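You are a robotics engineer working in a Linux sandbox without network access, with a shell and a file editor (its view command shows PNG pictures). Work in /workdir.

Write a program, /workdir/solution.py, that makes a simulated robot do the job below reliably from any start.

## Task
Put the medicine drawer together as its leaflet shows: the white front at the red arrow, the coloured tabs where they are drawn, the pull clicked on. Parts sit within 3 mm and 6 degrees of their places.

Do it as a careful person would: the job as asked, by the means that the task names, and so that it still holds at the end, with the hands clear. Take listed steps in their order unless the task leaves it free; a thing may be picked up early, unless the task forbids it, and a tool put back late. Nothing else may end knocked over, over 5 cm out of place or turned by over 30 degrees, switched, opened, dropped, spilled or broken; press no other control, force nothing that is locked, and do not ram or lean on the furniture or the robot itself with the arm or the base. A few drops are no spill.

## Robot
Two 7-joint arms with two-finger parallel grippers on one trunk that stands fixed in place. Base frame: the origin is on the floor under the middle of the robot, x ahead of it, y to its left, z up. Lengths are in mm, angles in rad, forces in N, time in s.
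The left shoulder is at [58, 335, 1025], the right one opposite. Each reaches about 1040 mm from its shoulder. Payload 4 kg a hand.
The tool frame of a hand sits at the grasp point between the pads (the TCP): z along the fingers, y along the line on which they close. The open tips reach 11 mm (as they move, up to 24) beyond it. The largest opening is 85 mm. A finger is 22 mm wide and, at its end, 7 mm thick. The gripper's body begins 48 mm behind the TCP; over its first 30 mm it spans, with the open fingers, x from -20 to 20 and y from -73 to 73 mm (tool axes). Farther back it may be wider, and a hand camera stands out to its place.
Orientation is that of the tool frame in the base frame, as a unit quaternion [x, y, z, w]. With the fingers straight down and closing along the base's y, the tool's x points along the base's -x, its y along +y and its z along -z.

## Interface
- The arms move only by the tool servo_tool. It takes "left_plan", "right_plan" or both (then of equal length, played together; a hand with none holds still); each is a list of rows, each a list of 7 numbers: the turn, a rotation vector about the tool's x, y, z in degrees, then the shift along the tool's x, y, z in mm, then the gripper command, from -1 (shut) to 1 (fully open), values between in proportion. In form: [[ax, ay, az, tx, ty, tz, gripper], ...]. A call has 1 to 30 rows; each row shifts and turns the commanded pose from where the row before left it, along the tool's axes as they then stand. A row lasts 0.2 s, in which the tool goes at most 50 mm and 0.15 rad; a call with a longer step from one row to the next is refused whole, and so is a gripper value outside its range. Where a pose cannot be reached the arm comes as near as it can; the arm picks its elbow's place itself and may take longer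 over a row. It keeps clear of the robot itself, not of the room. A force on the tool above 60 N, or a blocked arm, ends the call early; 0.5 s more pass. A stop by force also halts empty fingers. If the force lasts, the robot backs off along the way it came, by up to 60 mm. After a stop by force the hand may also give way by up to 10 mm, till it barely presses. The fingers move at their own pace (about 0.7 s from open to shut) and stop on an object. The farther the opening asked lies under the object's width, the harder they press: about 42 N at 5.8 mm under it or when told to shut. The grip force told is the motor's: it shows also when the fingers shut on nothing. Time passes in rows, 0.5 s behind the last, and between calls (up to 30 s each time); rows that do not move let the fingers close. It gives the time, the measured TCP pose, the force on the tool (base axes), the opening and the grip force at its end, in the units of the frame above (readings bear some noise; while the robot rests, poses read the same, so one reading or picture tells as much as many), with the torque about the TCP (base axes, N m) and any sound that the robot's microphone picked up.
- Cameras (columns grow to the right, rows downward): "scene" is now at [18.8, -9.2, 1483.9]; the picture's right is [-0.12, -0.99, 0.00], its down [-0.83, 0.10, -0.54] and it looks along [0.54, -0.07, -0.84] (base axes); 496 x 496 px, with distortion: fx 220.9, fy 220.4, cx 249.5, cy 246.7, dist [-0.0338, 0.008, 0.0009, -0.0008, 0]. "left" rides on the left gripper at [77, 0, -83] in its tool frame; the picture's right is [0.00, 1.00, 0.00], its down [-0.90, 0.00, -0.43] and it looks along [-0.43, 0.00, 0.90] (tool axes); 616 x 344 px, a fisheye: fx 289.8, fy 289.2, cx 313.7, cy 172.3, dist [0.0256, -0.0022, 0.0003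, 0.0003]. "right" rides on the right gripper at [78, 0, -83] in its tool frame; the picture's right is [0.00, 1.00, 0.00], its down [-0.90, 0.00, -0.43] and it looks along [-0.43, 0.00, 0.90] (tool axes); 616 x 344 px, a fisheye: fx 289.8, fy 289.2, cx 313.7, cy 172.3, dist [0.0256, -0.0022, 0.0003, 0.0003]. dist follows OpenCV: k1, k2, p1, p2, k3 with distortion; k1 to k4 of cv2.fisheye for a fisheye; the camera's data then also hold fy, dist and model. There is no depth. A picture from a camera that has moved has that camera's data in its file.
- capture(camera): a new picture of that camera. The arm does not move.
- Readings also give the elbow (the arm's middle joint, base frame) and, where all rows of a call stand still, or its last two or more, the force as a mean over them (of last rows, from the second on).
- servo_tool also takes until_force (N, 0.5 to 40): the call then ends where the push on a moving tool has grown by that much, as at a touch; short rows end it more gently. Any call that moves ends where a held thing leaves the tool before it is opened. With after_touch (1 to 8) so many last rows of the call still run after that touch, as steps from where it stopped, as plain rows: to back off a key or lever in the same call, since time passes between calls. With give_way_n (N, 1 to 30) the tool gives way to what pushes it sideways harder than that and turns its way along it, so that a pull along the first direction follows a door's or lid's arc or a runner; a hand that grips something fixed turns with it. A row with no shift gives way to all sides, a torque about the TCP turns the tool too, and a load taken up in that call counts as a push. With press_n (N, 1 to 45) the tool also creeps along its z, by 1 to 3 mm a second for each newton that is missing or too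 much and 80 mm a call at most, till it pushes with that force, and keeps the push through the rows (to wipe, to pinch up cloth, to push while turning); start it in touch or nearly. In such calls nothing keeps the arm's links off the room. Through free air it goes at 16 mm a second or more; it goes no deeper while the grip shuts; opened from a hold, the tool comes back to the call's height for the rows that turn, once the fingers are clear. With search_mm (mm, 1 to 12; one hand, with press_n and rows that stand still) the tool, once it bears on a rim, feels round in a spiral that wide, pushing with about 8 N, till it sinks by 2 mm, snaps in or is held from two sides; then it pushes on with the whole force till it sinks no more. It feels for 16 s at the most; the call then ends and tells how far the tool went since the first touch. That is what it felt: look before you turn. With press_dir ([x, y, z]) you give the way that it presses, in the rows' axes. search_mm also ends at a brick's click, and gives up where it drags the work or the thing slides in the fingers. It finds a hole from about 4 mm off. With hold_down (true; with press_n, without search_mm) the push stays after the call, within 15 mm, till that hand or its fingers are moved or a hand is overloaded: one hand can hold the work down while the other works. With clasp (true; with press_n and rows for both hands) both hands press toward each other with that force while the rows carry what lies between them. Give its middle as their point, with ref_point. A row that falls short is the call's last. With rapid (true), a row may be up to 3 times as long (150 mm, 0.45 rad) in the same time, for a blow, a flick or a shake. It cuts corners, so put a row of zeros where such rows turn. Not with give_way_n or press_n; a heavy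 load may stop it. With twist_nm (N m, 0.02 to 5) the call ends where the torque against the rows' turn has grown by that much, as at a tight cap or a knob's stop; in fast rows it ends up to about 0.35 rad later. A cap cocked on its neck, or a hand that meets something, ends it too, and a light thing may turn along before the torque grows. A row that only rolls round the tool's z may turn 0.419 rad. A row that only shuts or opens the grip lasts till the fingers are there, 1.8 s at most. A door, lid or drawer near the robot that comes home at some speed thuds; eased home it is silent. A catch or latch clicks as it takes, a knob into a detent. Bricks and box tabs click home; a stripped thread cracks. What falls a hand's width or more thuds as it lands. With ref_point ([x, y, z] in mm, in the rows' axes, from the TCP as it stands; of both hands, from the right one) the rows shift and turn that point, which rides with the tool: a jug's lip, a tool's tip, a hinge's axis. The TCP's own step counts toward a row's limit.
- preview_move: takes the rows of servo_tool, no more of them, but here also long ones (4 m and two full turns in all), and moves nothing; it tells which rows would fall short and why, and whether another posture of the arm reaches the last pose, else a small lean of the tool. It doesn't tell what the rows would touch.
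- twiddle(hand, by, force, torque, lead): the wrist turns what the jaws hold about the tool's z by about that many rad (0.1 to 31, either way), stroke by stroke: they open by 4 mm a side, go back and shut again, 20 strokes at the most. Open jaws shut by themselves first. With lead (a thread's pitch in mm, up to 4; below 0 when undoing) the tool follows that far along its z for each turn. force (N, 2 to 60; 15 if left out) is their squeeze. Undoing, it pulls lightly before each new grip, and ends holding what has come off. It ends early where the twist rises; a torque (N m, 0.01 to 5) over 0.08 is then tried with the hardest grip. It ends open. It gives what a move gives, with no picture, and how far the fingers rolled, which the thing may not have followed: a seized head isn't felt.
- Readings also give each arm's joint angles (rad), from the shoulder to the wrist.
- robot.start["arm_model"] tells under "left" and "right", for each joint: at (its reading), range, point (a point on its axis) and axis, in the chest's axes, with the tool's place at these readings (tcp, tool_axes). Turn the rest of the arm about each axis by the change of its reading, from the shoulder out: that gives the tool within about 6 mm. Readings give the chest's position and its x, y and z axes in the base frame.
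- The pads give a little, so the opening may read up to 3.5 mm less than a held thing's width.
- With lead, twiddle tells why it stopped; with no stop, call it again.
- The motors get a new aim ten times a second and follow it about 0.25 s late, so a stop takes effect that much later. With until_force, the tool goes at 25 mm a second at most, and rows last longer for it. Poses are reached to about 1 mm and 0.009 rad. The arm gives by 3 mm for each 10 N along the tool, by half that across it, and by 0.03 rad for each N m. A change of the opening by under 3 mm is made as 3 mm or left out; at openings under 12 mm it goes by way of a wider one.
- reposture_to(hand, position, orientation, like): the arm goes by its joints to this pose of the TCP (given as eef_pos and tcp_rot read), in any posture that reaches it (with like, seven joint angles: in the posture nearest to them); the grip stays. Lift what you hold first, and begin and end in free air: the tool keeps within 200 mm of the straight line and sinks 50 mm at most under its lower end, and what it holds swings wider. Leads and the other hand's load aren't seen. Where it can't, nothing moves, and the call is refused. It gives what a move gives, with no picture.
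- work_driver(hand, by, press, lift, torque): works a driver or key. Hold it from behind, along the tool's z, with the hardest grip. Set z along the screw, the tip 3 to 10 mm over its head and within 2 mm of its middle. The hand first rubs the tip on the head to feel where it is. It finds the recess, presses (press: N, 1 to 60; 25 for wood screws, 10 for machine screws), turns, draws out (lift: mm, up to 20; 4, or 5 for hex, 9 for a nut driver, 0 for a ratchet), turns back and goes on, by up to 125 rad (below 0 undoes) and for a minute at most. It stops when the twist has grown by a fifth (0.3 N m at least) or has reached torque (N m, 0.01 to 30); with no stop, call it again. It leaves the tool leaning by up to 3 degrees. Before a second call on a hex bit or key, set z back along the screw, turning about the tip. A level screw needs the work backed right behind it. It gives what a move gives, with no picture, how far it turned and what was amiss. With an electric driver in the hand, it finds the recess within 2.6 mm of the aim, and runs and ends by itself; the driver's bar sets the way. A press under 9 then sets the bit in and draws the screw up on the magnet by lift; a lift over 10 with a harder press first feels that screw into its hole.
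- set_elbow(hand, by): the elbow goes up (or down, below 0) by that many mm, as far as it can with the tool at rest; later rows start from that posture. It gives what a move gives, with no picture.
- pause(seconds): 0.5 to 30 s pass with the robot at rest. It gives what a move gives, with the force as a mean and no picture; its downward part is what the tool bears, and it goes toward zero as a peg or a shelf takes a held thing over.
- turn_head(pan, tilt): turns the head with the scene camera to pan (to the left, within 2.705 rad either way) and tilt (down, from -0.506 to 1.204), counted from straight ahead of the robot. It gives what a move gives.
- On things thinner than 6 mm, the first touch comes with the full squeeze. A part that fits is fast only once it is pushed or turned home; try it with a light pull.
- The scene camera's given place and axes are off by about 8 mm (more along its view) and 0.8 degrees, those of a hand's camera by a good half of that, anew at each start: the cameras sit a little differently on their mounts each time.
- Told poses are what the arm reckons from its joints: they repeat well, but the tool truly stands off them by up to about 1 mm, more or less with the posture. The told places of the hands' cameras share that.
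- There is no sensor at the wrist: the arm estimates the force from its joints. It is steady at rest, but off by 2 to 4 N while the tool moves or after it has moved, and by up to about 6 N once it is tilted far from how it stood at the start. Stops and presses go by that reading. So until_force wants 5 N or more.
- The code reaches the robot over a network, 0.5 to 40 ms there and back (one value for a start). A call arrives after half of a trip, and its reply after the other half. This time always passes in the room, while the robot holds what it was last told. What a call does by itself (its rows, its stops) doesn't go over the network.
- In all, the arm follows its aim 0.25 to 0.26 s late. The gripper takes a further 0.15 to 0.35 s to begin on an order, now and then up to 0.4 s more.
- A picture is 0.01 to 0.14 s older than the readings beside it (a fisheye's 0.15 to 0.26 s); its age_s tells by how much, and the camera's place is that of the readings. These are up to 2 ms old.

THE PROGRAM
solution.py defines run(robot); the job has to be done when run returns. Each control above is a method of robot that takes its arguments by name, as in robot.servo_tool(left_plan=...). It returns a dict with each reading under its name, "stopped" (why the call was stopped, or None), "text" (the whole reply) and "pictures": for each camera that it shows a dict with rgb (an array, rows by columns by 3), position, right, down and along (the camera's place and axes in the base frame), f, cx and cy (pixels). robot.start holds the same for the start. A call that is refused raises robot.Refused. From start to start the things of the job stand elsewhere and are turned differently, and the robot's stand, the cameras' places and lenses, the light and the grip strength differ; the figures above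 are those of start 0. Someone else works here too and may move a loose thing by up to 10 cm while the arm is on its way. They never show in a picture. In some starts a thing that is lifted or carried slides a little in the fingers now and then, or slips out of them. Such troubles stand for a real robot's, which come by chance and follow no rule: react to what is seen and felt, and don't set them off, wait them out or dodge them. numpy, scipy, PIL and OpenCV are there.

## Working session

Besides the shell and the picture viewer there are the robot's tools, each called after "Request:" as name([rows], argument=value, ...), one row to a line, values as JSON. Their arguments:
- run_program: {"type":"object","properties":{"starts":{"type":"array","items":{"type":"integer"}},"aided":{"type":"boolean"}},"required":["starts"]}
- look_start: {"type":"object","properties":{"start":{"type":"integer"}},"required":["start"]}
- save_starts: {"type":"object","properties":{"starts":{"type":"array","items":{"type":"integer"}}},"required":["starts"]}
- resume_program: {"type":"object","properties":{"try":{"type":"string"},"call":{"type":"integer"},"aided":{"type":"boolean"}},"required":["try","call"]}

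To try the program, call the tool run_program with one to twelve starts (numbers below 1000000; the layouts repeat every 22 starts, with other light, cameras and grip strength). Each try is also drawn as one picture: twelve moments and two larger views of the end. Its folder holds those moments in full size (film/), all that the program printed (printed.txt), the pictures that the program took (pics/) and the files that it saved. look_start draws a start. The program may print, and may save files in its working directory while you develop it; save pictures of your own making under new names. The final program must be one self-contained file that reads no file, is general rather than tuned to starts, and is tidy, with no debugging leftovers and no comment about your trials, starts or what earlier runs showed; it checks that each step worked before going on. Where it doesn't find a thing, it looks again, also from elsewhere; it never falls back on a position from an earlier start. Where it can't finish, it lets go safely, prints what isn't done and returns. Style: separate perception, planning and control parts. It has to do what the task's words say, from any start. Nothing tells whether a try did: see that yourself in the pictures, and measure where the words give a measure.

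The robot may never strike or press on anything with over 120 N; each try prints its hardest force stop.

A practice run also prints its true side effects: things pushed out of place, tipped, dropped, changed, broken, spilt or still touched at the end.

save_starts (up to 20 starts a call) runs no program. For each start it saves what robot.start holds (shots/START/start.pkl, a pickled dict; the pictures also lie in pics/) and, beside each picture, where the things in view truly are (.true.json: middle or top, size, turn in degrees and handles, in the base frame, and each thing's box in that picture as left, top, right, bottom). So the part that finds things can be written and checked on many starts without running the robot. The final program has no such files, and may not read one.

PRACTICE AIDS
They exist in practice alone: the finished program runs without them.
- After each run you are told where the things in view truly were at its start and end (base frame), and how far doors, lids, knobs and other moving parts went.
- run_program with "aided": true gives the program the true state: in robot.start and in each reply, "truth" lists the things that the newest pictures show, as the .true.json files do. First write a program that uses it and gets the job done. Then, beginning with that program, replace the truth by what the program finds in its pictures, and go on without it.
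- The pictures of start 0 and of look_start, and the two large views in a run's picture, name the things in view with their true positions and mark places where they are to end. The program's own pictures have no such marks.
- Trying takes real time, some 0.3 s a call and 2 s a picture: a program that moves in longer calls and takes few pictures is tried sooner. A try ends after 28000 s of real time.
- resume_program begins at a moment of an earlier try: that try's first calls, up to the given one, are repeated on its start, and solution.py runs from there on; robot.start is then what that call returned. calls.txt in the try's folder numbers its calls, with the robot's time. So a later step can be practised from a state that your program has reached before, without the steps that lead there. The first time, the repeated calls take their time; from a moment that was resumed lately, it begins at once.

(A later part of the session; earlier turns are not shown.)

```bash
cd /workdir && cat src/30_perception.py src/32_search.py
```

```text
# ----------------------------------------------------------------------------
# Perception
# ----------------------------------------------------------------------------
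class View:
    """A picture with its lens and its camera's pose."""

    def __init__(self, picture, name, mount=None, hands=()):
        self.name = name
        self.rgb = picture["rgb"].astype(np.float32)
        self.smooth = cv2.GaussianBlur(self.rgb, (0, 0), 0.7)
        axes = np.array([picture["right"], picture["down"], picture["along"]], float).T
        self.told = pose(picture["position"], Rotation.from_matrix(axes).as_matrix())
        self.mount = np.eye(4) if mount is None else mount      # the camera's error on its hand
        self.error = np.eye(4)                                  # the arm's error at this pose
        self.focal = np.array([picture["f"], picture.get("fy", picture["f"])])
        self.centre = np.array([picture["cx"], picture["cy"]])
        self.dist = np.array(picture["dist"], float)
        self.fisheye = picture.get("model") == "fisheye"
        self.hands = list(hands)                                # (boxes, pose) that may hide things

    @property
    def T(self):
        return self.told @ self.mount @ self.error

    def pixels(self, local):
        """Pixels of points given in the camera's frame."""
        k = self.dist
        xy = local[..., :2]
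        if self.fisheye:
            r = np.linalg.norm(xy, axis=-1, keepdims=True) + 1e-9
            t = np.arctan2(r, local[..., 2:])
            t2 = t * t
            xy = xy / r * t * (1 + t2 * (k[0] + t2 * (k[1] + t2 * (k[2] + t2 * k[3]))))
        else:
            xy = xy / np.maximum(local[..., 2:], 1.0)
            r2 = np.minimum((xy * xy).sum(-1, keepdims=True), 4.0)
            tangent = k[[3, 2]]
            xy = (xy * (1 + r2 * (k[0] + r2 * (k[1] + r2 * k[4])))
                  + 2 * xy * (xy @ tangent)[..., None] + r2 * tangent)
        return xy * self.focal + self.centre

    def project(self, points):
        return self.pixels(carry(inverse(self.T), points))

    def inside(self, pixels, margin=5):
        size = np.array(self.rgb.shape[1::-1])
        return ((pixels > margin) & (pixels < size - 1 - margin)).all(-1)

    def sample(self, pixels, image=None):
        """Colours at an array of pixels with two leading axes."""
        pixels = pixels.astype(np.float32)
        return cv2.remap(self.smooth if image is None else image, pixels[..., 0], pixels[..., 1],
                         cv2.INTER_LINEAR, borderMode=cv2.BORDER_REPLICATE)

    def colours(self, points):
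        return self.sample(self.project(points)[None])[0]

    def sees(self, points, bodies=()):
        """Which points lie in the picture and are not hidden by a hand or body."""
        eye = self.T[:3, 3]
        seen = self.inside(self.project(points)) & ((points - eye) @ self.T[:3, 2] > 10)
        seen[seen] = in_sight(eye, points[seen], self.hands + [body.thing for body in bodies])
        return seen

    def reached(self, T):
        """The pose to command for a pose that this view shows, given the arm's error here."""
        return pose(carry(self.told @ self.mount @ inverse(self.T), T[:3, 3]), T[:3, :3])

    def rays(self):
        """The direction in which each pixel of a hand's fisheye looks."""
        rows, columns = np.indices(self.rgb.shape[:2])
        xy = (np.stack([columns, rows], axis=-1) - self.centre) / self.focal
        angles = np.linspace(0, 1.6, 200)
        spread = self.pixels(np.c_[np.sin(angles), 0 * angles, np.cos(angles)])[:, 0]
        angle = np.interp(length(xy), (spread - self.centre[0]) / self.focal[0], angles)[..., None]
        return np.concatenate([unit(xy) * np.sin(angle), np.cos(angle)], axis=-1) @ self.T[:3, :3].T

    def render(self, bodies):
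        """For each pixel the distance to the nearest body and its index; -1 for a hand or nothing."""
        rays = self.rays().reshape(-1, 3)
        depth, label = np.full(len(rays), np.inf), np.full(len(rays), -1)
        things = [(i, *body.thing) for i, body in enumerate(bodies)] + [(-1, *hand) for hand in self.hands]
        for i, boxes, T in things:
            eye, local = carry(inverse(T), self.T[:3, 3]), rays @ T[:3, :3]
            outline = np.array([[boxes[:, 0].min(0), boxes[:, 1].max(0)]])
            index = np.flatnonzero(cast(outline, eye, local) < depth)
            distance = cast(boxes, eye, local[index])
            nearer = distance < depth[index]
            depth[index[nearer]], label[index[nearer]] = distance[nearer], i
        return depth.reshape(self.rgb.shape[:2]), label.reshape(self.rgb.shape[:2])


class Edges:
    """The edge samples of one body that one view shows."""

    def __init__(self, view, body, bodies):
        self.view, self.body = view, body
        seen = view.sees(carry(body.T, body.shape.points), bodies)
        self.points, self.directions = body.shape.points[seen], body.shape.directions[seen]
        self.room = np.full(len(self.points), np.inf)           # pixels to the next edge beside it

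    def keep(self, which):
        self.points, self.directions, self.room = self.points[which], self.directions[which], self.room[which]

    def locate(self):
        """Pixels of the samples, and the edges' normals there."""
        T = inverse(self.view.T) @ self.body.T
        pixels = self.view.pixels(carry(T, self.points))
        along = unit(self.view.pixels(carry(T, self.points + 0.5 * self.directions)) - pixels)
        return pixels, np.c_[-along[:, 1], along[:, 0]]

    def profiles(self, reach):
        """How fast the colour changes across each edge, every half pixel up to reach."""
        pixels, normals = self.locate()
        offsets = np.arange(-reach - 1, reach + 1.01, 0.5)
        line = pixels[:, None] + offsets[:, None] * normals[:, None]
        along = 1.2 * np.c_[normals[:, 1], -normals[:, 0]][:, None]
        colour = sum(self.view.sample(line + s * along) for s in (-1, 0, 1)) / 3
        change = np.linalg.norm(colour[:, 2:] - colour[:, :-2], axis=2)
        return offsets[1:-1], change

    def match(self, reach):
        """Finds in the picture the edge that belongs to each sample."""
        pixels, self.normals = self.locate()
        offsets, change = self.profiles(reach)
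        inner = change[:, 1:-1]
        peaks = (inner >= change[:, :-2]) & (inner > change[:, 2:])
        peaks &= np.abs(offsets[1:-1]) <= 0.55 * self.room[:, None]
        score = peaks * np.sqrt(inner) * np.exp(-(offsets[1:-1] / reach) ** 2)
        i, j = np.arange(len(pixels)), score.argmax(1) + 1
        a, b, c = change[i, j - 1], change[i, j], change[i, j + 1]
        found = score.max(1) > 0
        self.offsets = np.where(found, offsets[j] + 0.25 * (a - c) / np.minimum(a - 2 * b + c, -1e-6), reach)
        self.targets = pixels + self.offsets[:, None] * self.normals
        self.weights = found * np.clip((b - 3) / 12, 0, 1)

    def slopes(self):
        """Misses in pixels, and their slopes by a step of the view, the body or one of its bases."""
        local = carry(inverse(self.view.T) @ self.body.T, self.points)
        pixels = self.view.pixels(local)
        g = np.stack([((self.view.pixels(local + 0.01 * e) - pixels) * self.normals).sum(1) / 0.01
                      for e in np.eye(3)], axis=1)
        slopes = {self.view: -np.c_[g, np.radians(np.cross(local, g))]}
        slopes[self.view.name] = slopes[self.view]
        for body in self.body.chain:
            T = inverse(body.T) @ self.view.T
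            along = g @ T[:3, :3].T
            slopes[body] = np.c_[along, np.radians(np.cross(carry(T, local), along))]
        return ((pixels - self.targets) * self.normals).sum(1), slopes


def visible_edges(view, bodies, wanted=None):
    """Edges of the wanted bodies in a view, without those that blur into a nearer one."""
    sets = [e for e in (Edges(view, body, bodies) for body in bodies) if len(e.points)]
    if not sets:
        return []
    pixels, normals = (np.vstack(v) for v in zip(*(e.locate() for e in sets)))
    depth = np.concatenate([np.linalg.norm(carry(e.body.T, e.points) - view.T[:3, 3], axis=1) for e in sets])
    pairs = cKDTree(pixels).query_pairs(8, output_type="ndarray")
    i, j = np.vstack([pairs, pairs[:, ::-1]]).T
    gap = np.abs(((pixels[i] - pixels[j]) * normals[i]).sum(1))
    beside = (gap > 0.4) & (np.abs((normals[i] * normals[j]).sum(1)) > 0.9)
    blurred = (gap < 2.2) & (depth[j] > depth[i] + 12)
    room = np.full(len(pixels), np.inf)
    np.minimum.at(room, i[beside & ~blurred], gap[beside & ~blurred])
    for e, own in zip(sets, np.split(room, np.cumsum([len(e.points) for e in sets]))):
        e.room = own
        e.keep(own > 2.2)
    return [e for e in sets if len(e.points) and (wanted is None or e.body in wanted)]


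class Unknown:
    """A pose that a fit may change in place, held to its first value by a spread."""

    def __init__(self, T, spread):
        self.T, self.first = T, T.copy()
        self.stiffness = 1 / np.square(np.asarray(spread, float))


ARM_ERROR = (0.8, 0.8, 0.8, 0.2, 0.2, 0.2)
MOUNT_ERROR = (5, 5, 8, 0.6, 0.6, 0.6)
PIXEL_NOISE = 1.5


def fit(views, bodies, free, reaches=(2.5, 2, 1.5), arm_error=ARM_ERROR, mounts=False, wanted=None):
    """Moves the cameras and the free bodies {body: spread} till the edges meet the pictures."""
    unknowns = {body: Unknown(body.local, spread) for body, spread in free.items()}
    for view in views:
        unknowns[view] = Unknown(view.error, arm_error)
        unknowns[view].first = np.eye(4)
        if mounts:
            unknowns[view.name] = Unknown(view.mount, MOUNT_ERROR)
    column = {key: slice(6 * i, 6 * i + 6) for i, key in enumerate(unknowns)}
    size = 6 * len(unknowns)
    for reach in reaches:
        sets = [e for view in views for e in visible_edges(view, bodies, wanted)]
        for e in sets:
            e.match(reach)
        for scale in (reach / 2, reach / 3, reach / 4):
            H, g = np.zeros((size, size)), np.zeros(size)
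            for key, unknown in unknowns.items():
                H[column[key], column[key]] = np.diag(unknown.stiffness)
                g[column[key]] = unknown.stiffness * difference(unknown.first, unknown.T)
            for e in sets:
                miss, slopes = e.slopes()
                J = np.zeros((len(miss), size))
                for key, slope in slopes.items():
                    if key in column:
                        J[:, column[key]] = slope
                weight = e.weights / (1 + (miss / scale) ** 2) / PIXEL_NOISE ** 2
                H += J.T @ (J * weight[:, None])
                g += J.T @ (weight * miss)
            step = -np.linalg.solve(H, g)
            for key, unknown in unknowns.items():
                unknown.T[:] = unknown.T @ motion(step[column[key]])


def edge_votes(views, bodies, wanted):
    """For each visible edge sample of the wanted bodies, from 0 to 1, how well the pictures confirm it."""
    votes = [np.zeros(0)]
    for e in (e for view in views for e in visible_edges(view, bodies, wanted)):
        e.match(2)
        votes.append((np.abs(e.offsets) < 0.8) * e.weights)
    return np.concatenate(votes)


def support(views, bodies, wanted):
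    votes = edge_votes(views, bodies, wanted)
    return votes.sum() / max(len(votes), 20)


def nudge(mover, views, bodies, wanted, steps):
    """Gives a body or view that one of many small steps which puts the edges on most contrast."""
    score = np.zeros(len(steps))
    for e in (e for view in views for e in visible_edges(view, bodies, wanted)):
        e.match(1)
        shifts = e.slopes()[1][mover] @ steps.T
        offsets, change = e.profiles(int(min(np.abs(shifts).max(), 60)) + 2)
        index = np.clip(np.rint((shifts - offsets[0]) * 2).astype(int), 0, len(offsets) - 1)
        score += np.take_along_axis(np.sqrt(np.minimum(change, 40)), index, axis=1).sum(0)
    reach = np.abs(steps).max(0) + 1e-9
    score *= 1 - 0.03 * np.square(steps / reach).sum(1)
    T = mover.error if isinstance(mover, View) else mover.local
    T[:] = T @ motion(steps[score.argmax()])


def plan_picture(view, frame, xs, ys):
    """The view's colours on a grid in the x-y plane of a frame, and where it shows them."""
    points = carry(frame, np.stack(np.meshgrid(xs, ys, [0.0], indexing="ij"), axis=-1)[:, :, 0])
    pixels = view.project(points)
    return view.sample(pixels), view.inside(pixels, 1)


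def find_board(view):
    """The kit's rough pose from the head camera: a green board with a pale carcass on it."""
    cell, best = 6.0, (0.0, None)
    xs, ys = np.arange(-210, 190, cell), np.arange(-350, 350, cell)
    u, v = np.meshgrid(xs, ys, indexing="ij")
    template = ((np.abs(u + 10) < 160) & (np.abs(v) < 310)).astype(np.float32)
    template[(np.abs(u - 15) < 125) & (np.abs(v) < 82)] = 0
    template[(u > -140) & (np.abs(v - 205) < 75)] *= 0.35
    template = (template - template.mean()) / (template.var() * template.size)
    wide_x, wide_y = np.arange(-500, 500, cell), np.arange(-900, 900, cell)
    for height in np.arange(630, 880, 30):
        for yaw in np.arange(-30, 31, 5):
            frame = pose((700, 0, height), turn(yaw * Z))
            colour, shown = plan_picture(view, frame, wide_x, wide_y)
            red, green, _ = np.moveaxis(colour + 1, -1, 0)
            greenness = (np.clip(np.log(green / red) / 0.3, 0, 1) * shown).astype(np.float32)
            scores = cv2.matchTemplate(greenness, template, cv2.TM_CCORR)
            i, j = np.unravel_index(scores.argmax(), scores.shape)
            if scores[i, j] > best[0]:
                best = scores[i, j], frame @ pose((wide_x[i] - xs[0], wide_y[j] - ys[0], 0))
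    return best


TAB_SPOTS = list(itertools.product((-50, 0, 50), (-36, 36)))       # on the short dividers, beside the long one
TAB_HUES = {"red": (1, 0, 0), "yellow": (0, -1, 0), "blue": (-0.5, 0.5, 0)}


def read_plan(view, frame):
    """Where the leaflet's plan from above has the tabs, as {colour: (x, y)}, if the view shows that plan."""
    colour, shown = plan_picture(view, frame, np.arange(-280, 280, 0.7), np.arange(-170, 170, 0.7))
    tint = tints(colour)
    warmth = tint[..., 0] - tint[..., 1]
    wood = ((warmth > np.median(warmth[shown]) + 0.22) & shown).astype(np.uint8)
    wood = cv2.morphologyEx(wood, cv2.MORPH_CLOSE, np.ones((7, 7)))
    signs = np.float32([(1, 1), (1, -1), (-1, -1), (-1, 1)])
    for contour in cv2.findContours(wood, cv2.RETR_EXTERNAL, cv2.CHAIN_APPROX_SIMPLE)[0]:
        corners = contour[(contour[:, 0] @ signs.T).argmax(0), 0].astype(np.float32)
        area = cv2.contourArea(contour)
        if area < 2500 or abs(cv2.contourArea(corners) / area - 1) > 0.12:
            continue
        to_picture = cv2.getPerspectiveTransform(signs * np.float32((112, -79)) + 140, corners)
        plan = cv2.warpPerspective(tint, to_picture, (280, 280), flags=cv2.WARP_INVERSE_MAP | cv2.INTER_LINEAR)
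        plan = cv2.blur(plan - np.median(plan[80:200, 50:230], axis=(0, 1)), (5, 15))
        hues = np.array([(plan[134 + y:147 + y, 128 + x:153 + x] @ np.transpose([*TAB_HUES.values()])).max((0, 1))
                         for x, y in TAB_SPOTS])
        second, best = np.sort(hues, axis=0)[-2:]
        note("plan", area, best, second, plan[140, :50, 0].min())
        if plan[140, :50, 0].min() < -0.35 and (best > second + 0.2).all():     # the pull is at its front
            return {name: TAB_SPOTS[i] for name, i in zip(TAB_HUES, hues.argmax(0))}
    return None


# Colours as log(red / green), log(blue / green) and log(brightness), each less the board's; then their spreads.
TINTS = {
    "green": ((0.0, 0.0, -0.1), (0.06, 0.035, 0.4)),
    "wood": ((0.49, -0.11, 0.35), (0.05, 0.055, 0.6)),
    "brown": ((0.55, -0.19, 0.1), (0.06, 0.09, 0.5)),
    "table": ((0.33, 0.17, 0.95), (0.035, 0.035, 0.3)),
    "white": ((0.34, 0.14, 0.9), (0.045, 0.045, 0.45)),
    "cream": ((0.36, 0.03, 0.85), (0.045, 0.045, 0.4)),
    "grey": ((0.30, 0.19, 0.45), (0.045, 0.05, 0.45)),
    "red": ((1.4, 0.11, 0.1), (0.25, 0.08, 0.45)),
    "yellow": ((0.52, -1.25, 0.45), (0.07, 0.28, 0.45)),
    "blue": ((-0.2, 0.7, 0.2), (0.12, 0.12, 0.45)),
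    "teal": ((-0.68, 0.21, 0.1), (0.2, 0.05, 0.45)),
}


def tints(rgb):
    logs = np.log(rgb + 8)
    return np.stack([logs[..., 0] - logs[..., 1], logs[..., 2] - logs[..., 1], logs.mean(-1)], axis=-1)


def unlikeness(tint, colour):
    mean, spread = TINTS[colour]
    return np.minimum(np.square((tint - mean) / spread).sum(-1), 14).astype(np.float32)


class Evidence:
    """How much more each pixel of a view looks like a part than like what is known to be there."""

    def __init__(self, view, part, others):
        self.view, self.shape = view, part.shape
        depth, label = view.render(others)
        colours = np.array([body.colour for body in others] + [""])[label]
        tint = tints(view.smooth)
        if (colours == "green").any():
            tint -= np.median(tint[colours == "green"], axis=0)
        known = np.full(label.shape, 14.0)
        for colour in set(colours.ravel()) - {""}:
            there = cv2.dilate((colours == colour).astype(np.uint8), np.ones((3, 3))) > 0
            known[there] = np.minimum(known[there], unlikeness(tint[there], colour))
        own = unlikeness(tint, part.colour)
        odds = np.clip((known - own) / 8, -1, 1) - 0.25 * (own > 12)
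        self.odds = (np.maximum(odds, -1) * (label >= 0)).astype(np.float32)
        self.depth = np.where(label >= 0, depth, 0).astype(np.float32)
        self.blurred = functools.cache(lambda blur: cv2.GaussianBlur(self.odds, (0, 0), blur))

    def at(self, local, odds):
        """The odds at points in the camera's frame, and whether the points are in view."""
        pixels = self.view.pixels(local)
        shown = self.view.inside(pixels, 0) & (length(local) < self.view.sample(pixels, self.depth) + 3)
        return self.view.sample(pixels, odds) * shown, shown

    def cover(self, poses, blur):
        """The odds summed over the part's outline, in square mm, roughly for each of many poses."""
        points, areas = self.shape.skin
        relative = (inverse(self.view.T) @ poses).astype(np.float32)
        sight = (unit(inverse(relative)[:, :3, 3] - self.shape.middle) @ SIGHTS.T).argmax(1)
        return (self.at(carry(relative, points), self.blurred(blur))[0] * areas[sight]).sum(1)

    def about(self, T):
        """The odds of the pixels in the part's outline at one pose, and of those around it."""
        pixels = self.view.project(carry(T, self.shape.points))
        low, high = np.maximum([pixels.min(0) - 10, pixels.max(0) + 11], 0).astype(int)
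        crop = np.s_[low[1]:high[1], low[0]:high[0]]
        rays = self.view.rays()[crop].reshape(-1, 3) @ T[:3, :3]
        distance = cast(self.shape.boxes, carry(inverse(T), self.view.T[:3, 3]), rays)
        within, odds = distance < self.depth[crop].ravel() + 1.5, self.odds[crop].ravel()
        return odds[within], odds[~within]


def overlap(evidence, T):
    """How well the part's outline at a pose and the pixels that look like it agree, from 0 to 1."""
    within, around = map(np.concatenate, zip(*(e.about(T) for e in evidence)))
    agreeing = np.maximum(within, 0).sum()
    return agreeing / (agreeing + np.maximum(-within, 0).sum() + around[around > 0.5].sum() + 20)


def likely_points(evidence, frame, low, high):
    """The points in a box of a frame where the views agree that the part is."""
    axes = [np.arange(a, b, 5.0) for a, b in zip(low, high)]
    points = carry(frame, np.stack(np.meshgrid(*axes), axis=-1).reshape(len(axes[1]), -1, 3))
    total = votes = 0
    for e in evidence:
        odds, shown = e.at(carry(inverse(e.view.T), points), cv2.dilate(e.blurred(1.0), np.ones((3, 3))))
        total, votes = total + odds, votes + (odds > 0.3)
    return points[(total > 0.6) & (votes >= 2)], total[(total > 0.6) & (votes >= 2)]


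def likely_poses(evidence, points, weights, obstacles, count=4):
    """The poses that cover most of the evidence, climbed to from random ones about the points."""
    shape, random = evidence[0].shape, np.random.default_rng(0)
    middle = pose(shape.middle)

    def score(centred, blur, solid=True):
        poses = centred.reshape(-1, 4, 4) @ inverse(middle)
        cover = np.maximum(sum(e.cover(poses, blur) for e in evidence), 0) + 1
        sunk = np.maximum(-clearance(shape.boxes, poses, obstacles, 0.1) - 1.5, 0) if solid else 0
        return (cover * np.exp(-sunk / 8)).reshape(centred.shape[:-2])

    faces = Rotation.create_group("O").as_matrix()[random.integers(24, size=5000)]
    askew = random.normal(size=(5000, 3)) * random.choice([0, 10, 30], size=(5000, 1))
    R = turn(random.uniform(0, 360, (5000, 1)) * Z) @ turn(askew) @ faces
    chosen = random.choice(len(points), (5000, 2), p=weights ** 2 / (weights ** 2).sum())
    a, b = points[chosen[:, 0]], points[chosen[:, 1]]
    centred = pose(np.where(length(a - b)[:, None] < shape.size.max(), (a + b) / 2, a), R)
    centred = centred[np.argsort(-score(centred, 3.0, False))[:48]]
    for scale in np.geomspace(10, 1, 14):
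        steps = random.normal(size=(len(centred), 30, 6)) * (random.random((len(centred), 30, 6)) < 0.5)
        steps *= scale * np.r_[np.full(3, 0.7), 60 / np.maximum(length(shape.size * (1 - np.eye(3))), 30)]
        steps[:, 0] = 0
        tried = centred[:, None] @ motion(steps.reshape(-1, 6)).reshape(len(centred), -1, 4, 4)
        scores = score(tried, 2.0 if scale > 4 else 1.0)
        order = np.argsort(-scores.max(1))[:max(12, int(0.85 * len(centred)))]
        centred = tried[order, scores.argmax(1)[order]]
    alike, kept = [S @ F for S in shape.lookalikes() for F in shape.symmetries], []
    for T in centred @ inverse(middle):
        if not any(near(K @ F @ middle, T @ middle, 6, 12) for K in kept for F in alike):
            kept.append(T)
    return kept[:count]
```

```bash
cd /workdir && cat src/35_scene.py src/40_control.py
```

```text
# Spreads of what a fit may change: shifts along, then turns about the body's x, y and z.
FLAT = 0.01
ON_TABLE = (30, 30, 30, FLAT, FLAT, 5)
ON_BOARD = (3, 3, FLAT, FLAT, FLAT, 2)
IN_STAND = (0.5, 3, 0.3, 0.2, 2, 0.4)
LOOSE = (3, 3, 3, 6, 6, 6)
SEATED = (0.3, 0.3, 0.15, 0.1, 0.4, 0.2)
STEADY = (0.3, 0.3, 0.3, 0.05, 0.05, 0.05)
RESTING = (0.5, 0.5, 0.5, 0.7, 0.7, 0.7)
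PUT_IN = (0.5, 1.0, 2, 1, 1, 0.5)
BETWEEN_PADS = (2, 1, 2, 1, 2, 1)
SHAKE = grid({0: (4, 0.5), 1: (4, 0.5), 2: (2, 1)})
SLIDES = grid({0: (7.2, 0.8), 1: (1.6, 0.8), 2: (7.2, 0.8), 4: (6, 1.2)})


class Scene:
    """What is where: the board with its stands, the carcass and the parts."""

    def __init__(self, T):
        self.board = Body("board", BOARD, T, colour="green")
        self.carcass = Body("carcass", CARCASS, np.eye(4), self.board, "wood")
        self.stands, self.table, self.beside, *self.aprons = (
            Body("fixture", shape, np.eye(4), self.board, "brown" if shape is STANDS else "table")
            for shape in (STANDS, TABLE, BESIDE, *APRONS))
        self.parts = {name: Body(name, shape, home, self.board, colour)
                      for name, (shape, colour, home) in PARTS.items()}
        self.missing = set()        # parts that are not where they were believed to be
        self.strayed = set()        # parts that have lain loose, so that they may be turned over

    @property
    def level(self):
        return self.board.T[2, 3]

    def bodies(self, *but):
        known = [self.board, self.stands, self.carcass, *self.parts.values()]
        return [body for body in known if body not in but and not self.missing.intersection(body.chain)]

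    def obstacles(self, *but):
        return self.bodies(*but) + [self.table, self.beside]

    def on(self, base, *but):
        return [body for body in self.bodies(*but) if base in body.chain]

    def lock(self, views, base, *but):
        """Sets the views right by the edges of a base and of what rests on it; board and carcass may have slid a little."""
        wanted = self.on(base, *but)
        for view in views:
            nudge(view, [view], self.bodies(), wanted, SHAKE)
        fit(views, self.bodies(), dict.fromkeys({base, self.carcass}, ON_BOARD), wanted=wanted)

    def follow(self, views, base):
        """Searches for the board or the carcass if its edges are not where they were; tells if it has moved."""
        def agreement():
            return support(views, self.bodies(), [base, self.stands] if base is self.board else self.on(base))

        best = first = agreement(), base.local.copy()
        for reaches in ((12,), (40, 6), (100, 25, 6)):
            if best[0] > 0.55:
                break
            base.put(best[1], base.base)
            for reach in reaches:
                angle = min(reach / 2, 12)
                nudge(base, views, self.bodies(), self.on(base),
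                      grid({0: (reach, reach / 12), 1: (reach, reach / 12), 5: (angle, angle / 6)}))
            fit(views, self.bodies(), {base: ON_BOARD}, (4, 3, 2), STEADY, wanted=self.on(base))
            note("follow", base.name, best[0], agreement(), difference(best[1], base.local))
            if agreement() > best[0] + 0.1:
                best = agreement(), base.local.copy()
        base.put(best[1], base.base)
        return best is not first

    def lock_on_all(self, views):
        """Sets the views right by everything, after finding how far the board and the carcass have slid."""
        self.lock(views, self.board)
        self.follow(views, self.board)
        self.follow(views, self.carcass)
        self.lock(views, self.board)

    def face_arrow(self, views):
        """Turns the carcass's frame so that its front is the end with the red arrow."""
        patch = grid({0: (22, 1), 1: (12, 1)})[:, :3] + (-80, 0, FLOOR + 0.1)
        redness = []
        for T in (self.carcass.T, self.carcass.T @ CARCASS.flip(180 * Z)):
            points = carry(T, patch)
            shades = [tints(view.colours(points))[view.sees(points, self.bodies()), 0] for view in views]
            redness.append(max(shade.max() - np.median(shade) if len(shade) else 0 for shade in shades))
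        note("arrow", redness)
        if redness[1] > redness[0]:
            self.carcass.put(self.carcass.local @ CARCASS.flip(180 * Z), self.board)

    def turn_upright(self, views, plate):
        """Turns the name plate's frame over if its lettering shows in the lower half."""
        over, darker = PLATE.flip(180 * X), 0.0
        upper, lower = carry(plate.T, LETTERING), carry(plate.T @ over, LETTERING)
        for view in views:
            seen = view.sees(upper, self.bodies()) & view.sees(lower, self.bodies())
            facing = unit(view.T[:3, 3] - plate.middle) @ plate.T[:3, 0]
            darker += facing ** 2 * (tints(view.colours(lower)) - tints(view.colours(upper)))[seen, 2].sum()
        note("lettering", darker)
        if darker < 0:
            plate.put(plate.local @ over, plate.base)

    def slide(self, views, part):
        """Fits a part that lies loose by sliding and turning it on what bears it."""
        carrier = Body("carrier", None, pose(part.middle))
        part.put_at(part.T, carrier)
        fit(views, self.bodies(), {carrier: ON_BOARD}, arm_error=STEADY, wanted=self.bodies())
        part.put_at(part.T, self.board)

    def confirm(self, view, part):
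        """Sets a view right and tells whether it shows a part where it was."""
        self.lock([view], self.board)
        if part in self.strayed:
            self.slide([view], part)
        else:
            fit([view], self.bodies(), {part: IN_STAND})
        return self.shows([view], part)

    def in_fingers(self, views, part, tips, base):
        """Measures against a base a part that may have slid or tipped between the tips; returns its edge support."""
        self.lock(views, base)
        if self.follow(views, base):
            self.lock(views, base)
        local, wanted, results = inverse(tips) @ part.T, self.on(base) + [part], []
        for step in np.r_[np.zeros((1, 6)), grid({3: (12, 12), 4: (24, 12)}), grid({0: (12, 12), 2: (12, 12)})]:
            pads = Body("pads", None, tips @ motion(step))
            part.put(local, pads)
            nudge(pads, views, self.bodies(), [part], SLIDES)
            fit(views, self.bodies(), {pads: BETWEEN_PADS}, wanted=wanted)
            results.append((support(views, self.bodies(), [part]), part.T))
            if results[-1][0] > 0.55:
                break
        note("in fingers", [r[0] for r in results])
        edges, T = max(results, key=lambda result: result[0])
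        part.put(T)
        free = {**dict.fromkeys(self.on(self.carcass), SEATED), self.carcass: ON_BOARD, part: RESTING}
        fit(views, self.bodies(), free, (2, 1.5), wanted=wanted)
        return edges

    def in_place(self, views, part, place, heights):
        """Measures a part that stands at about one of some heights over its seat; tells whether it is there."""
        self.lock(views, self.carcass, part)
        results = []
        for height in heights:
            part.put(place.local @ pose(height * Z), place.base)
            nudge(part, views, self.bodies(), [part], grid({1: (2, 1), 2: (2, 0.5)}))
            fit(views, self.bodies(), {part: PUT_IN}, wanted=self.on(self.carcass))
            results.append((support(views, self.bodies(), [part]), part.local))
        note("in place", [r[0] for r in results])
        edges, local = max(results, key=lambda result: result[0])
        part.put(local, place.base)
        return place.has(part) and (edges > 0.45 or self.shows(views, part))

    def evidence(self, views, part, apron=0):
        return [Evidence(view, part, self.bodies(part) + [self.aprons[apron]]) for view in views]

    def shows(self, views, part):
        """Whether the views show a part where it is believed to be."""
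        edges = support(views, self.bodies(), [part])
        colours = overlap(self.evidence(views, part, 1), part.T) if edges < 0.6 else 1.0
        note("shows", part.name, edges, colours)
        return edges + colours / 2 > 0.68 or colours > 0.75

    def best_of(self, views, part, poses, evidence=()):
        """Fits a part from each of some poses and leaves it at the best; returns its edge support."""
        bodies, base, results = self.bodies(part) + [part], part.base, []
        for T in poses:
            part.put(T)
            fit(views, bodies, {part: LOOSE}, (3, 2, 1.5), STEADY, wanted=[part])
            votes = edge_votes(views, bodies, [part])
            colours = sum(e.about(part.T)[0].sum() for e in evidence)
            sunk = max(-clearance(part.shape.boxes, part.T, self.bodies(part))[0] - 2, 0)
            results.append(((votes - 0.4).sum() + colours / 8 - 20 * sunk, votes.sum() / max(len(votes), 20), part.T))
        note("best of", [r[0] for r in results], [r[1] for r in results])
        _, edges, T = max(results, key=lambda result: result[0])
        part.put(inverse(base.T) @ T if base else T, base)
        return edges

    def find(self, views, part, apron=0, close=False):
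        """Searches the views for a part in any pose, on an apron or close to where it is believed to be."""
        evidence, obstacles = self.evidence(views, part, apron), self.bodies(part) + [self.table]
        shape, believed = self.aprons[apron].shape, [part.T] * close
        low, high = np.r_[shape.low[:2], -9], np.r_[shape.high[:2], 110]
        if close:
            middle, radius = carry(inverse(self.board.T), part.middle), part.shape.size.max() / 2 + 20
            low, high = np.maximum(low, middle - radius), np.minimum(high, middle + radius)
        points, weights = likely_points(evidence, self.board.T, low, high)
        for _ in range(3):
            if len(points) < 5:
                break
            poses = likely_poses(evidence, points, weights, obstacles)
            turned = [poses[0] @ F for F in part.shape.lookalikes()[1:]]
            edges = self.best_of(views, part, poses + turned + believed, evidence)
            colours, gap = overlap(evidence, part.T), clearance(part.shape.boxes, part.T, obstacles)[0]
            note("FIND", part.name, len(points), edges, colours, gap, difference(self.board.T, part.T))
            if edges + colours / 2 > 0.6 and colours > 0.3 and abs(gap) < 4:
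                part.put_at(part.T, self.board)
                self.missing.discard(part)
                self.strayed.add(part)
                if part.shape is PLATE:
                    self.turn_upright(views, part)
                return True
            elsewhere = length(points - part.middle) > part.shape.size.max() / 2 + 10
            points, weights = points[elsewhere], weights[elsewhere]
        return False

    def rest(self, views, part):
        """Lays a found part onto what bears it."""
        up = max(np.r_[part.T[:3, :3].T, -part.T[:3, :3].T], key=lambda axis: axis[2])
        if angle_between(up, Z) * part.shape.size.max() < 220:
            part.put_at(turned_about(part.T, part.middle, unit(np.cross(up, Z)) * angle_between(up, Z)), self.board)
        lifts = np.arange(-5, 2.05, 0.1)
        core = part.shape.boxes + np.array([[0.3], [-0.3]])
        free = clearance(core, shifted(part.T, lifts[:, None] * Z), self.bodies(part) + [self.table]) > 0
        note("rest", angle_between(up, Z), lifts[free][:1])
        if free.any() and not free.all():
            part.put_at(shifted(part.T, (lifts[free][0] + 0.25) * Z), self.board)
            self.slide(views, part)


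# ----------------------------------------------------------------------------
# Control
# ----------------------------------------------------------------------------
OPEN = 85.0
UPPER_ARM, FOREARM, WRIST = 421.0, 314.4, 309.5     # the last from the wrist's centre to the TCP
REACH = 733.5                                       # from the shoulder to the wrist's centre
ELBOW_OUT = np.radians(10)
EASY_POSTURE = [-0.55, 0.2, 0.0, 1.8, -0.45, 1.1, 1.5]
CAMERA = np.array([77.5, 0, -83])
CAMERA_SLANT = 25.5


def hand_axes(heading, tilt=0.0):
    """Fingers down, the camera's side toward heading, the fingers swung that way by tilt."""
    return turn(heading * Z) @ turn(-tilt * Y) @ np.diag([1.0, -1.0, -1.0])


def heading_and_swing(R):
    """Splits a hand's axes into a heading and the swing that takes it off the vertical."""
    swing = unit(np.cross(-Z, R[:, 2])) * angle_between(-Z, R[:, 2])
    side = turn(-swing) @ R[:, 0]
    return np.degrees(np.arctan2(side[1], side[0])), swing


def tip_reach(width):
    """How far the finger tips reach beyond the TCP at an opening."""
    return 11 + 0.96 * (np.sqrt(57.5 ** 2 - (width / 2 - 5.5) ** 2) - 44)


def hand_boxes(width, spare=0.0, margin=0.0, sweep=0.0):
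    """The room that the hand takes while it opens from width by spare and draws back by sweep."""
    a, b, tip = width / 2, min(width + spare, OPEN) / 2, tip_reach(width)
    links, knuckles = max(b + 33, b / 2 + 47), max(b + 33, 63)
    boxes = np.array(both_sides(-11, 11, a, b + 7, tip - 38, tip)
                     + both_sides(-8, 8, a, b + 14, tip - 38, tip - 5)
                     + both_sides(-14, 14, a, b + 22, tip - 50, tip - 37)
                     + both_sides(-14, 14, a, b + 33, tip - 60, tip - 42)
                     + [box(-20, 20, -links, links, tip - 72, tip - 52),
                        box(-20, 20, -knuckles, knuckles, -92, tip - 70),
                        box(-38, 38, -43, 43, -142, -86), box(-47, 47, -47, 47, -355, -142),
                        box(-58, -30, -20, 20, -128, -78), box(30, 88, -46, 46, -180, -138),
                        box(30, 97, -18, 18, -120, -66)])                      # the last is the camera
    return boxes + [[-margin, -margin, -sweep], [margin, margin, 0]]


class Arm:
    """One arm: what it can reach, and its moves along straight lines."""

    def __init__(self, rig, name):
        self.rig, self.name = rig, name
        self.side = 1 if name == "left" else -1
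        model = rig.readings["arm_model"][name]
        chest = pose(rig.readings["chest position"], np.array(rig.readings["chest axes"], float).T)
        self.shoulder = carry(chest, [*model["point"][0][:2], model["point"][1][2]])
        self.mount = np.eye(4)
        self.opening = OPEN

    def read(self, key):
        return np.array(self.rig.readings[f"{self.name}_{key}"], float)

    @property
    def other(self):
        return self.rig.right if self is self.rig.left else self.rig.left

    @property
    def T(self):
        return pose(self.read("eef_pos"), Rotation.from_quat(self.read("tcp_rot")).as_matrix())

    @property
    def width(self):
        return float(self.read("width"))

    def holds(self, width):
        """Whether the shut fingers have something about that wide between them."""
        return self.opening == 0 and abs(self.width - width) < min(0.5 * width, 4.0)

    def forearm(self, poses):
        """At poses of the TCP: the wrist's centre, the forearm's direction and the way that the elbow bends."""
        wrist = carry(poses, -WRIST * Z)
        along = unit(wrist - self.shoulder)
        up = unit(Z - along * along[..., 2:])
        bulge = np.cos(ELBOW_OUT) * up + np.sin(ELBOW_OUT) * self.side * np.cross(up, along)
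        span = np.clip(length(wrist - self.shoulder), 150, REACH)[..., None]
        foot = (UPPER_ARM ** 2 - FOREARM ** 2 + span ** 2) / (2 * span)
        fore = unit((span - foot) * along - np.sqrt(UPPER_ARM ** 2 - foot ** 2) * bulge)
        return wrist, fore, unit(fore * dot(fore, bulge)[..., None] - bulge)

    def joints(self, poses):
        """The arm's stretch and the wrist's twist, bend and roll at poses of the TCP."""
        wrist, fore, inward = self.forearm(poses)
        x, y, z = np.moveaxis(poses[..., :3, :3], -1, 0)
        twist = np.degrees(np.arctan2(dot(z, np.cross(fore, inward)), dot(z, inward)))
        roll = np.degrees(np.arctan2(-dot(fore, y), dot(fore, x)))
        return length(wrist - self.shoulder), twist, angle_between(fore, z), roll

    def spine(self, poses):
        """Points along the arm from the elbow to the gripper's body."""
        wrist, fore, _ = self.forearm(poses)
        return np.stack([wrist - d * fore for d in np.linspace(FOREARM, 0, 6)]
                        + [wrist + d * poses[..., :3, 2] for d in (50, 100)], axis=-2)

    def from_other(self, poses, other_poses):
        """The room between this arm's links and the other's."""
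        between = self.spine(poses)[..., None, :] - self.other.spine(other_poses)[..., None, :, :]
        return length(between).min((-1, -2)) - 130

    def slacks(self, poses):
        """How far each joint is from its end or from where the wrist would flip over."""
        stretch, twist, bend, roll = self.joints(poses)
        return np.stack([6 * (REACH - stretch), (stretch - 330) / 2, 140 - np.abs(twist),
                         2 * (114 - bend), 2 * (bend - 16), 170 - np.abs(roll)], axis=-1)

    def strain(self, poses):
        """The cost of poses: near 0 where they are easy, infinite where they are out of reach."""
        slacks = self.slacks(poses)
        return np.where(slacks.min(-1) > 0, np.exp(-np.abs(slacks)[..., None] / (20, 9)).dot((1, 4)).sum(-1), np.inf)

    def leaned(self, poses, pivot=None, limit=REACH - 8):
        """The poses, leaned about their TCP or a pivot as little as it takes to be reached."""
        pivot = poses[..., :3, 3] if pivot is None else pivot
        wrist, shoulder = carry(poses, -WRIST * Z) - pivot, self.shoulder - pivot
        r, d = length(wrist), length(shoulder)
        allowed = np.degrees(np.arccos(np.clip((r * r + d * d - limit ** 2) / (2 * r * d), -1, 1)))
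        lean = np.maximum(angle_between(wrist, shoulder) - allowed, 0)
        return turned_about(poses, pivot, unit(np.cross(wrist, shoulder)) * lean[..., None])

    def line(self, start, target, step):
        """Poses a row apart on a straight line, turning the way round that the wrist can."""
        (h0, s0), (h1, s1) = heading_and_swing(start[:3, :3]), heading_and_swing(target[:3, :3])
        shift, short = target[:3, 3] - start[:3, 3], (h1 - h0 + 180) % 360 - 180
        for spin in (short, short - 360 * np.sign(short)):
            angle = np.hypot(1.1 * spin, 1.2 * length(s1 - s0))
            count = int(max(1, np.ceil(length(shift) / step), np.ceil(angle / 7)))
            t = np.arange(1, count + 1)[:, None] / count
            poses = pose(start[:3, 3] + t * shift, turn(s0 + t * (s1 - s0)) @ hand_axes(h0 + t * spin))
            if abs(short) < 20 or np.abs(np.diff(self.joints(np.r_[[start], poses])[3])).max() < 180:
                break
        return list(poses)

    def path(self, targets, step=40.0, start=None):
        """Poses a row apart from here through the targets, with a row of rest at each corner."""
        poses = [self.T if start is None else start]
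        for target in targets:
            if not near(poses[-1], target, 0.01, 0.01):
                poses += poses[-1:] * (len(poses) > 1) + self.line(poses[-1], target, step)
        return np.array(poses)

    def row(self, step=np.zeros(6)):
        return [float(v) for v in (*step[3:], *step[:3], 2 * self.opening / OPEN - 1)]

    def rows(self, path, rest=0):
        return [self.row(difference(a, b)) for a, b in zip(path, path[1:])] + [self.row()] * rest

    def move(self, *targets, step=40.0, rest=0, **options):
        """Goes through the targets; returns why it was stopped, if it was."""
        return self.rig.play({self: self.rows(self.path(targets, step), rest)}, **options)

    def reposture(self, T):
        """Goes by the joints to a pose, with the elbow up and the wrist unwound; free air only."""
        self.rig.call("reposture_to", hand=self.name, position=T[:3, 3].tolist(), like=EASY_POSTURE,
                      orientation=Rotation.from_matrix(T[:3, :3]).as_quat().tolist())
        note("reposture", self.read("joint angles"), self.joints(T), difference(T, self.T))

    def settle(self, T, close=0.3, tries=2, rest=0):
        """Gets the hand's readings onto a pose; a small hop gets over the servo's dead band."""
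        for _ in range(tries):
            if length((T - self.T)[:2, 3]) < close and near(self.T, T, 0.8, 0.3):
                break
            self.move(shifted(T, 2 * Z), T, step=15, rest=rest)

    def grip(self, opening):
        """Sets the fingers and waits till they stand."""
        self.opening = float(np.clip(opening, 0, OPEN))
        self.rig.play({self: [self.row()] * 2})

    def press_down(self, force, rows=8):
        """Pushes straight down for a while."""
        way = [float(v) for v in -self.T[2, :3]]
        self.rig.play({self: [self.row()] * rows}, press_n=float(force), press_dir=way)


class Rig:
    """The robot: its two arms, its cameras and its latest readings."""

    def __init__(self, robot):
        self.robot, self.readings = robot, dict(robot.start)
        self.left, self.right = Arm(self, "left"), Arm(self, "right")
        self.arms = (self.left, self.right)
        self.holds = {}         # {arm: hold} for the arms that carry a part
        self.heard = ""

    @property
    def has_clicked(self):
        return "snap" in self.heard

    def call(self, name, **arguments):
        try:
            reply = getattr(self.robot, name)(**arguments)
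        except self.robot.Refused as refusal:
            raise Trouble(f"the robot refused a move: {refusal}") from refusal
        self.readings.update(reply)
        return reply

    def play(self, plans, **options):
        """Plays the rows {arm: rows} together; returns why they were stopped, if they were."""
        count = max(len(rows) for rows in plans.values())
        plans = {arm: rows + [arm.row()] * (count - len(rows)) for arm, rows in plans.items()}
        for first in range(0, count, 30):
            rows = {f"{arm.name}_plan": rows[first:first + 30] for arm, rows in plans.items()}
            reply = self.call("servo_tool", **rows, **options)
            self.heard += reply["text"]
            if any(f"({arm.name} hand): the held thing left" in reply["text"] for arm in self.holds):
                note("DROP at", [a.T[:3, 3] for a in plans])
                raise Trouble("the part slipped out of the fingers")
            if reply["stopped"]:
                return str(reply["stopped"])
        return None

    def travel(self, paths, rest=0):
        """Moves the arms along their paths {arm: poses} through free air; they have to arrive."""
        stopped = self.play({arm: arm.rows(path, rest) for arm, path in paths.items()})
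        for arm, path in paths.items():
            if not stopped and not near(arm.T, path[-1], 3, 1.5) and near(arm.T, path[-1], 40, 20):
                note("short of", difference(arm.T, path[-1]))
                stopped = arm.move(path[-1], step=15, rest=rest)
            if not near(arm.T, path[-1], 6, 3):
                note("NOT THERE", difference(arm.T, path[-1]), arm.read("joint angles"), arm.slacks(path[-1]))
                raise Trouble(f"the {arm.name} hand did not get to its place ({stopped or 'out of reach'})")

    def look(self, arm=None):
        """A view from an arm's camera, or from the head's."""
        name = arm.name if arm else "scene"
        picture = self.call("capture", camera=name)["pictures"][name]
        hands = [(hand_boxes(a.width, margin=1.5)[:-1 if a is arm else None], a.T @ pose(Z)) for a in self.arms]
        return View(picture, name, arm.mount if arm else None, hands)
```

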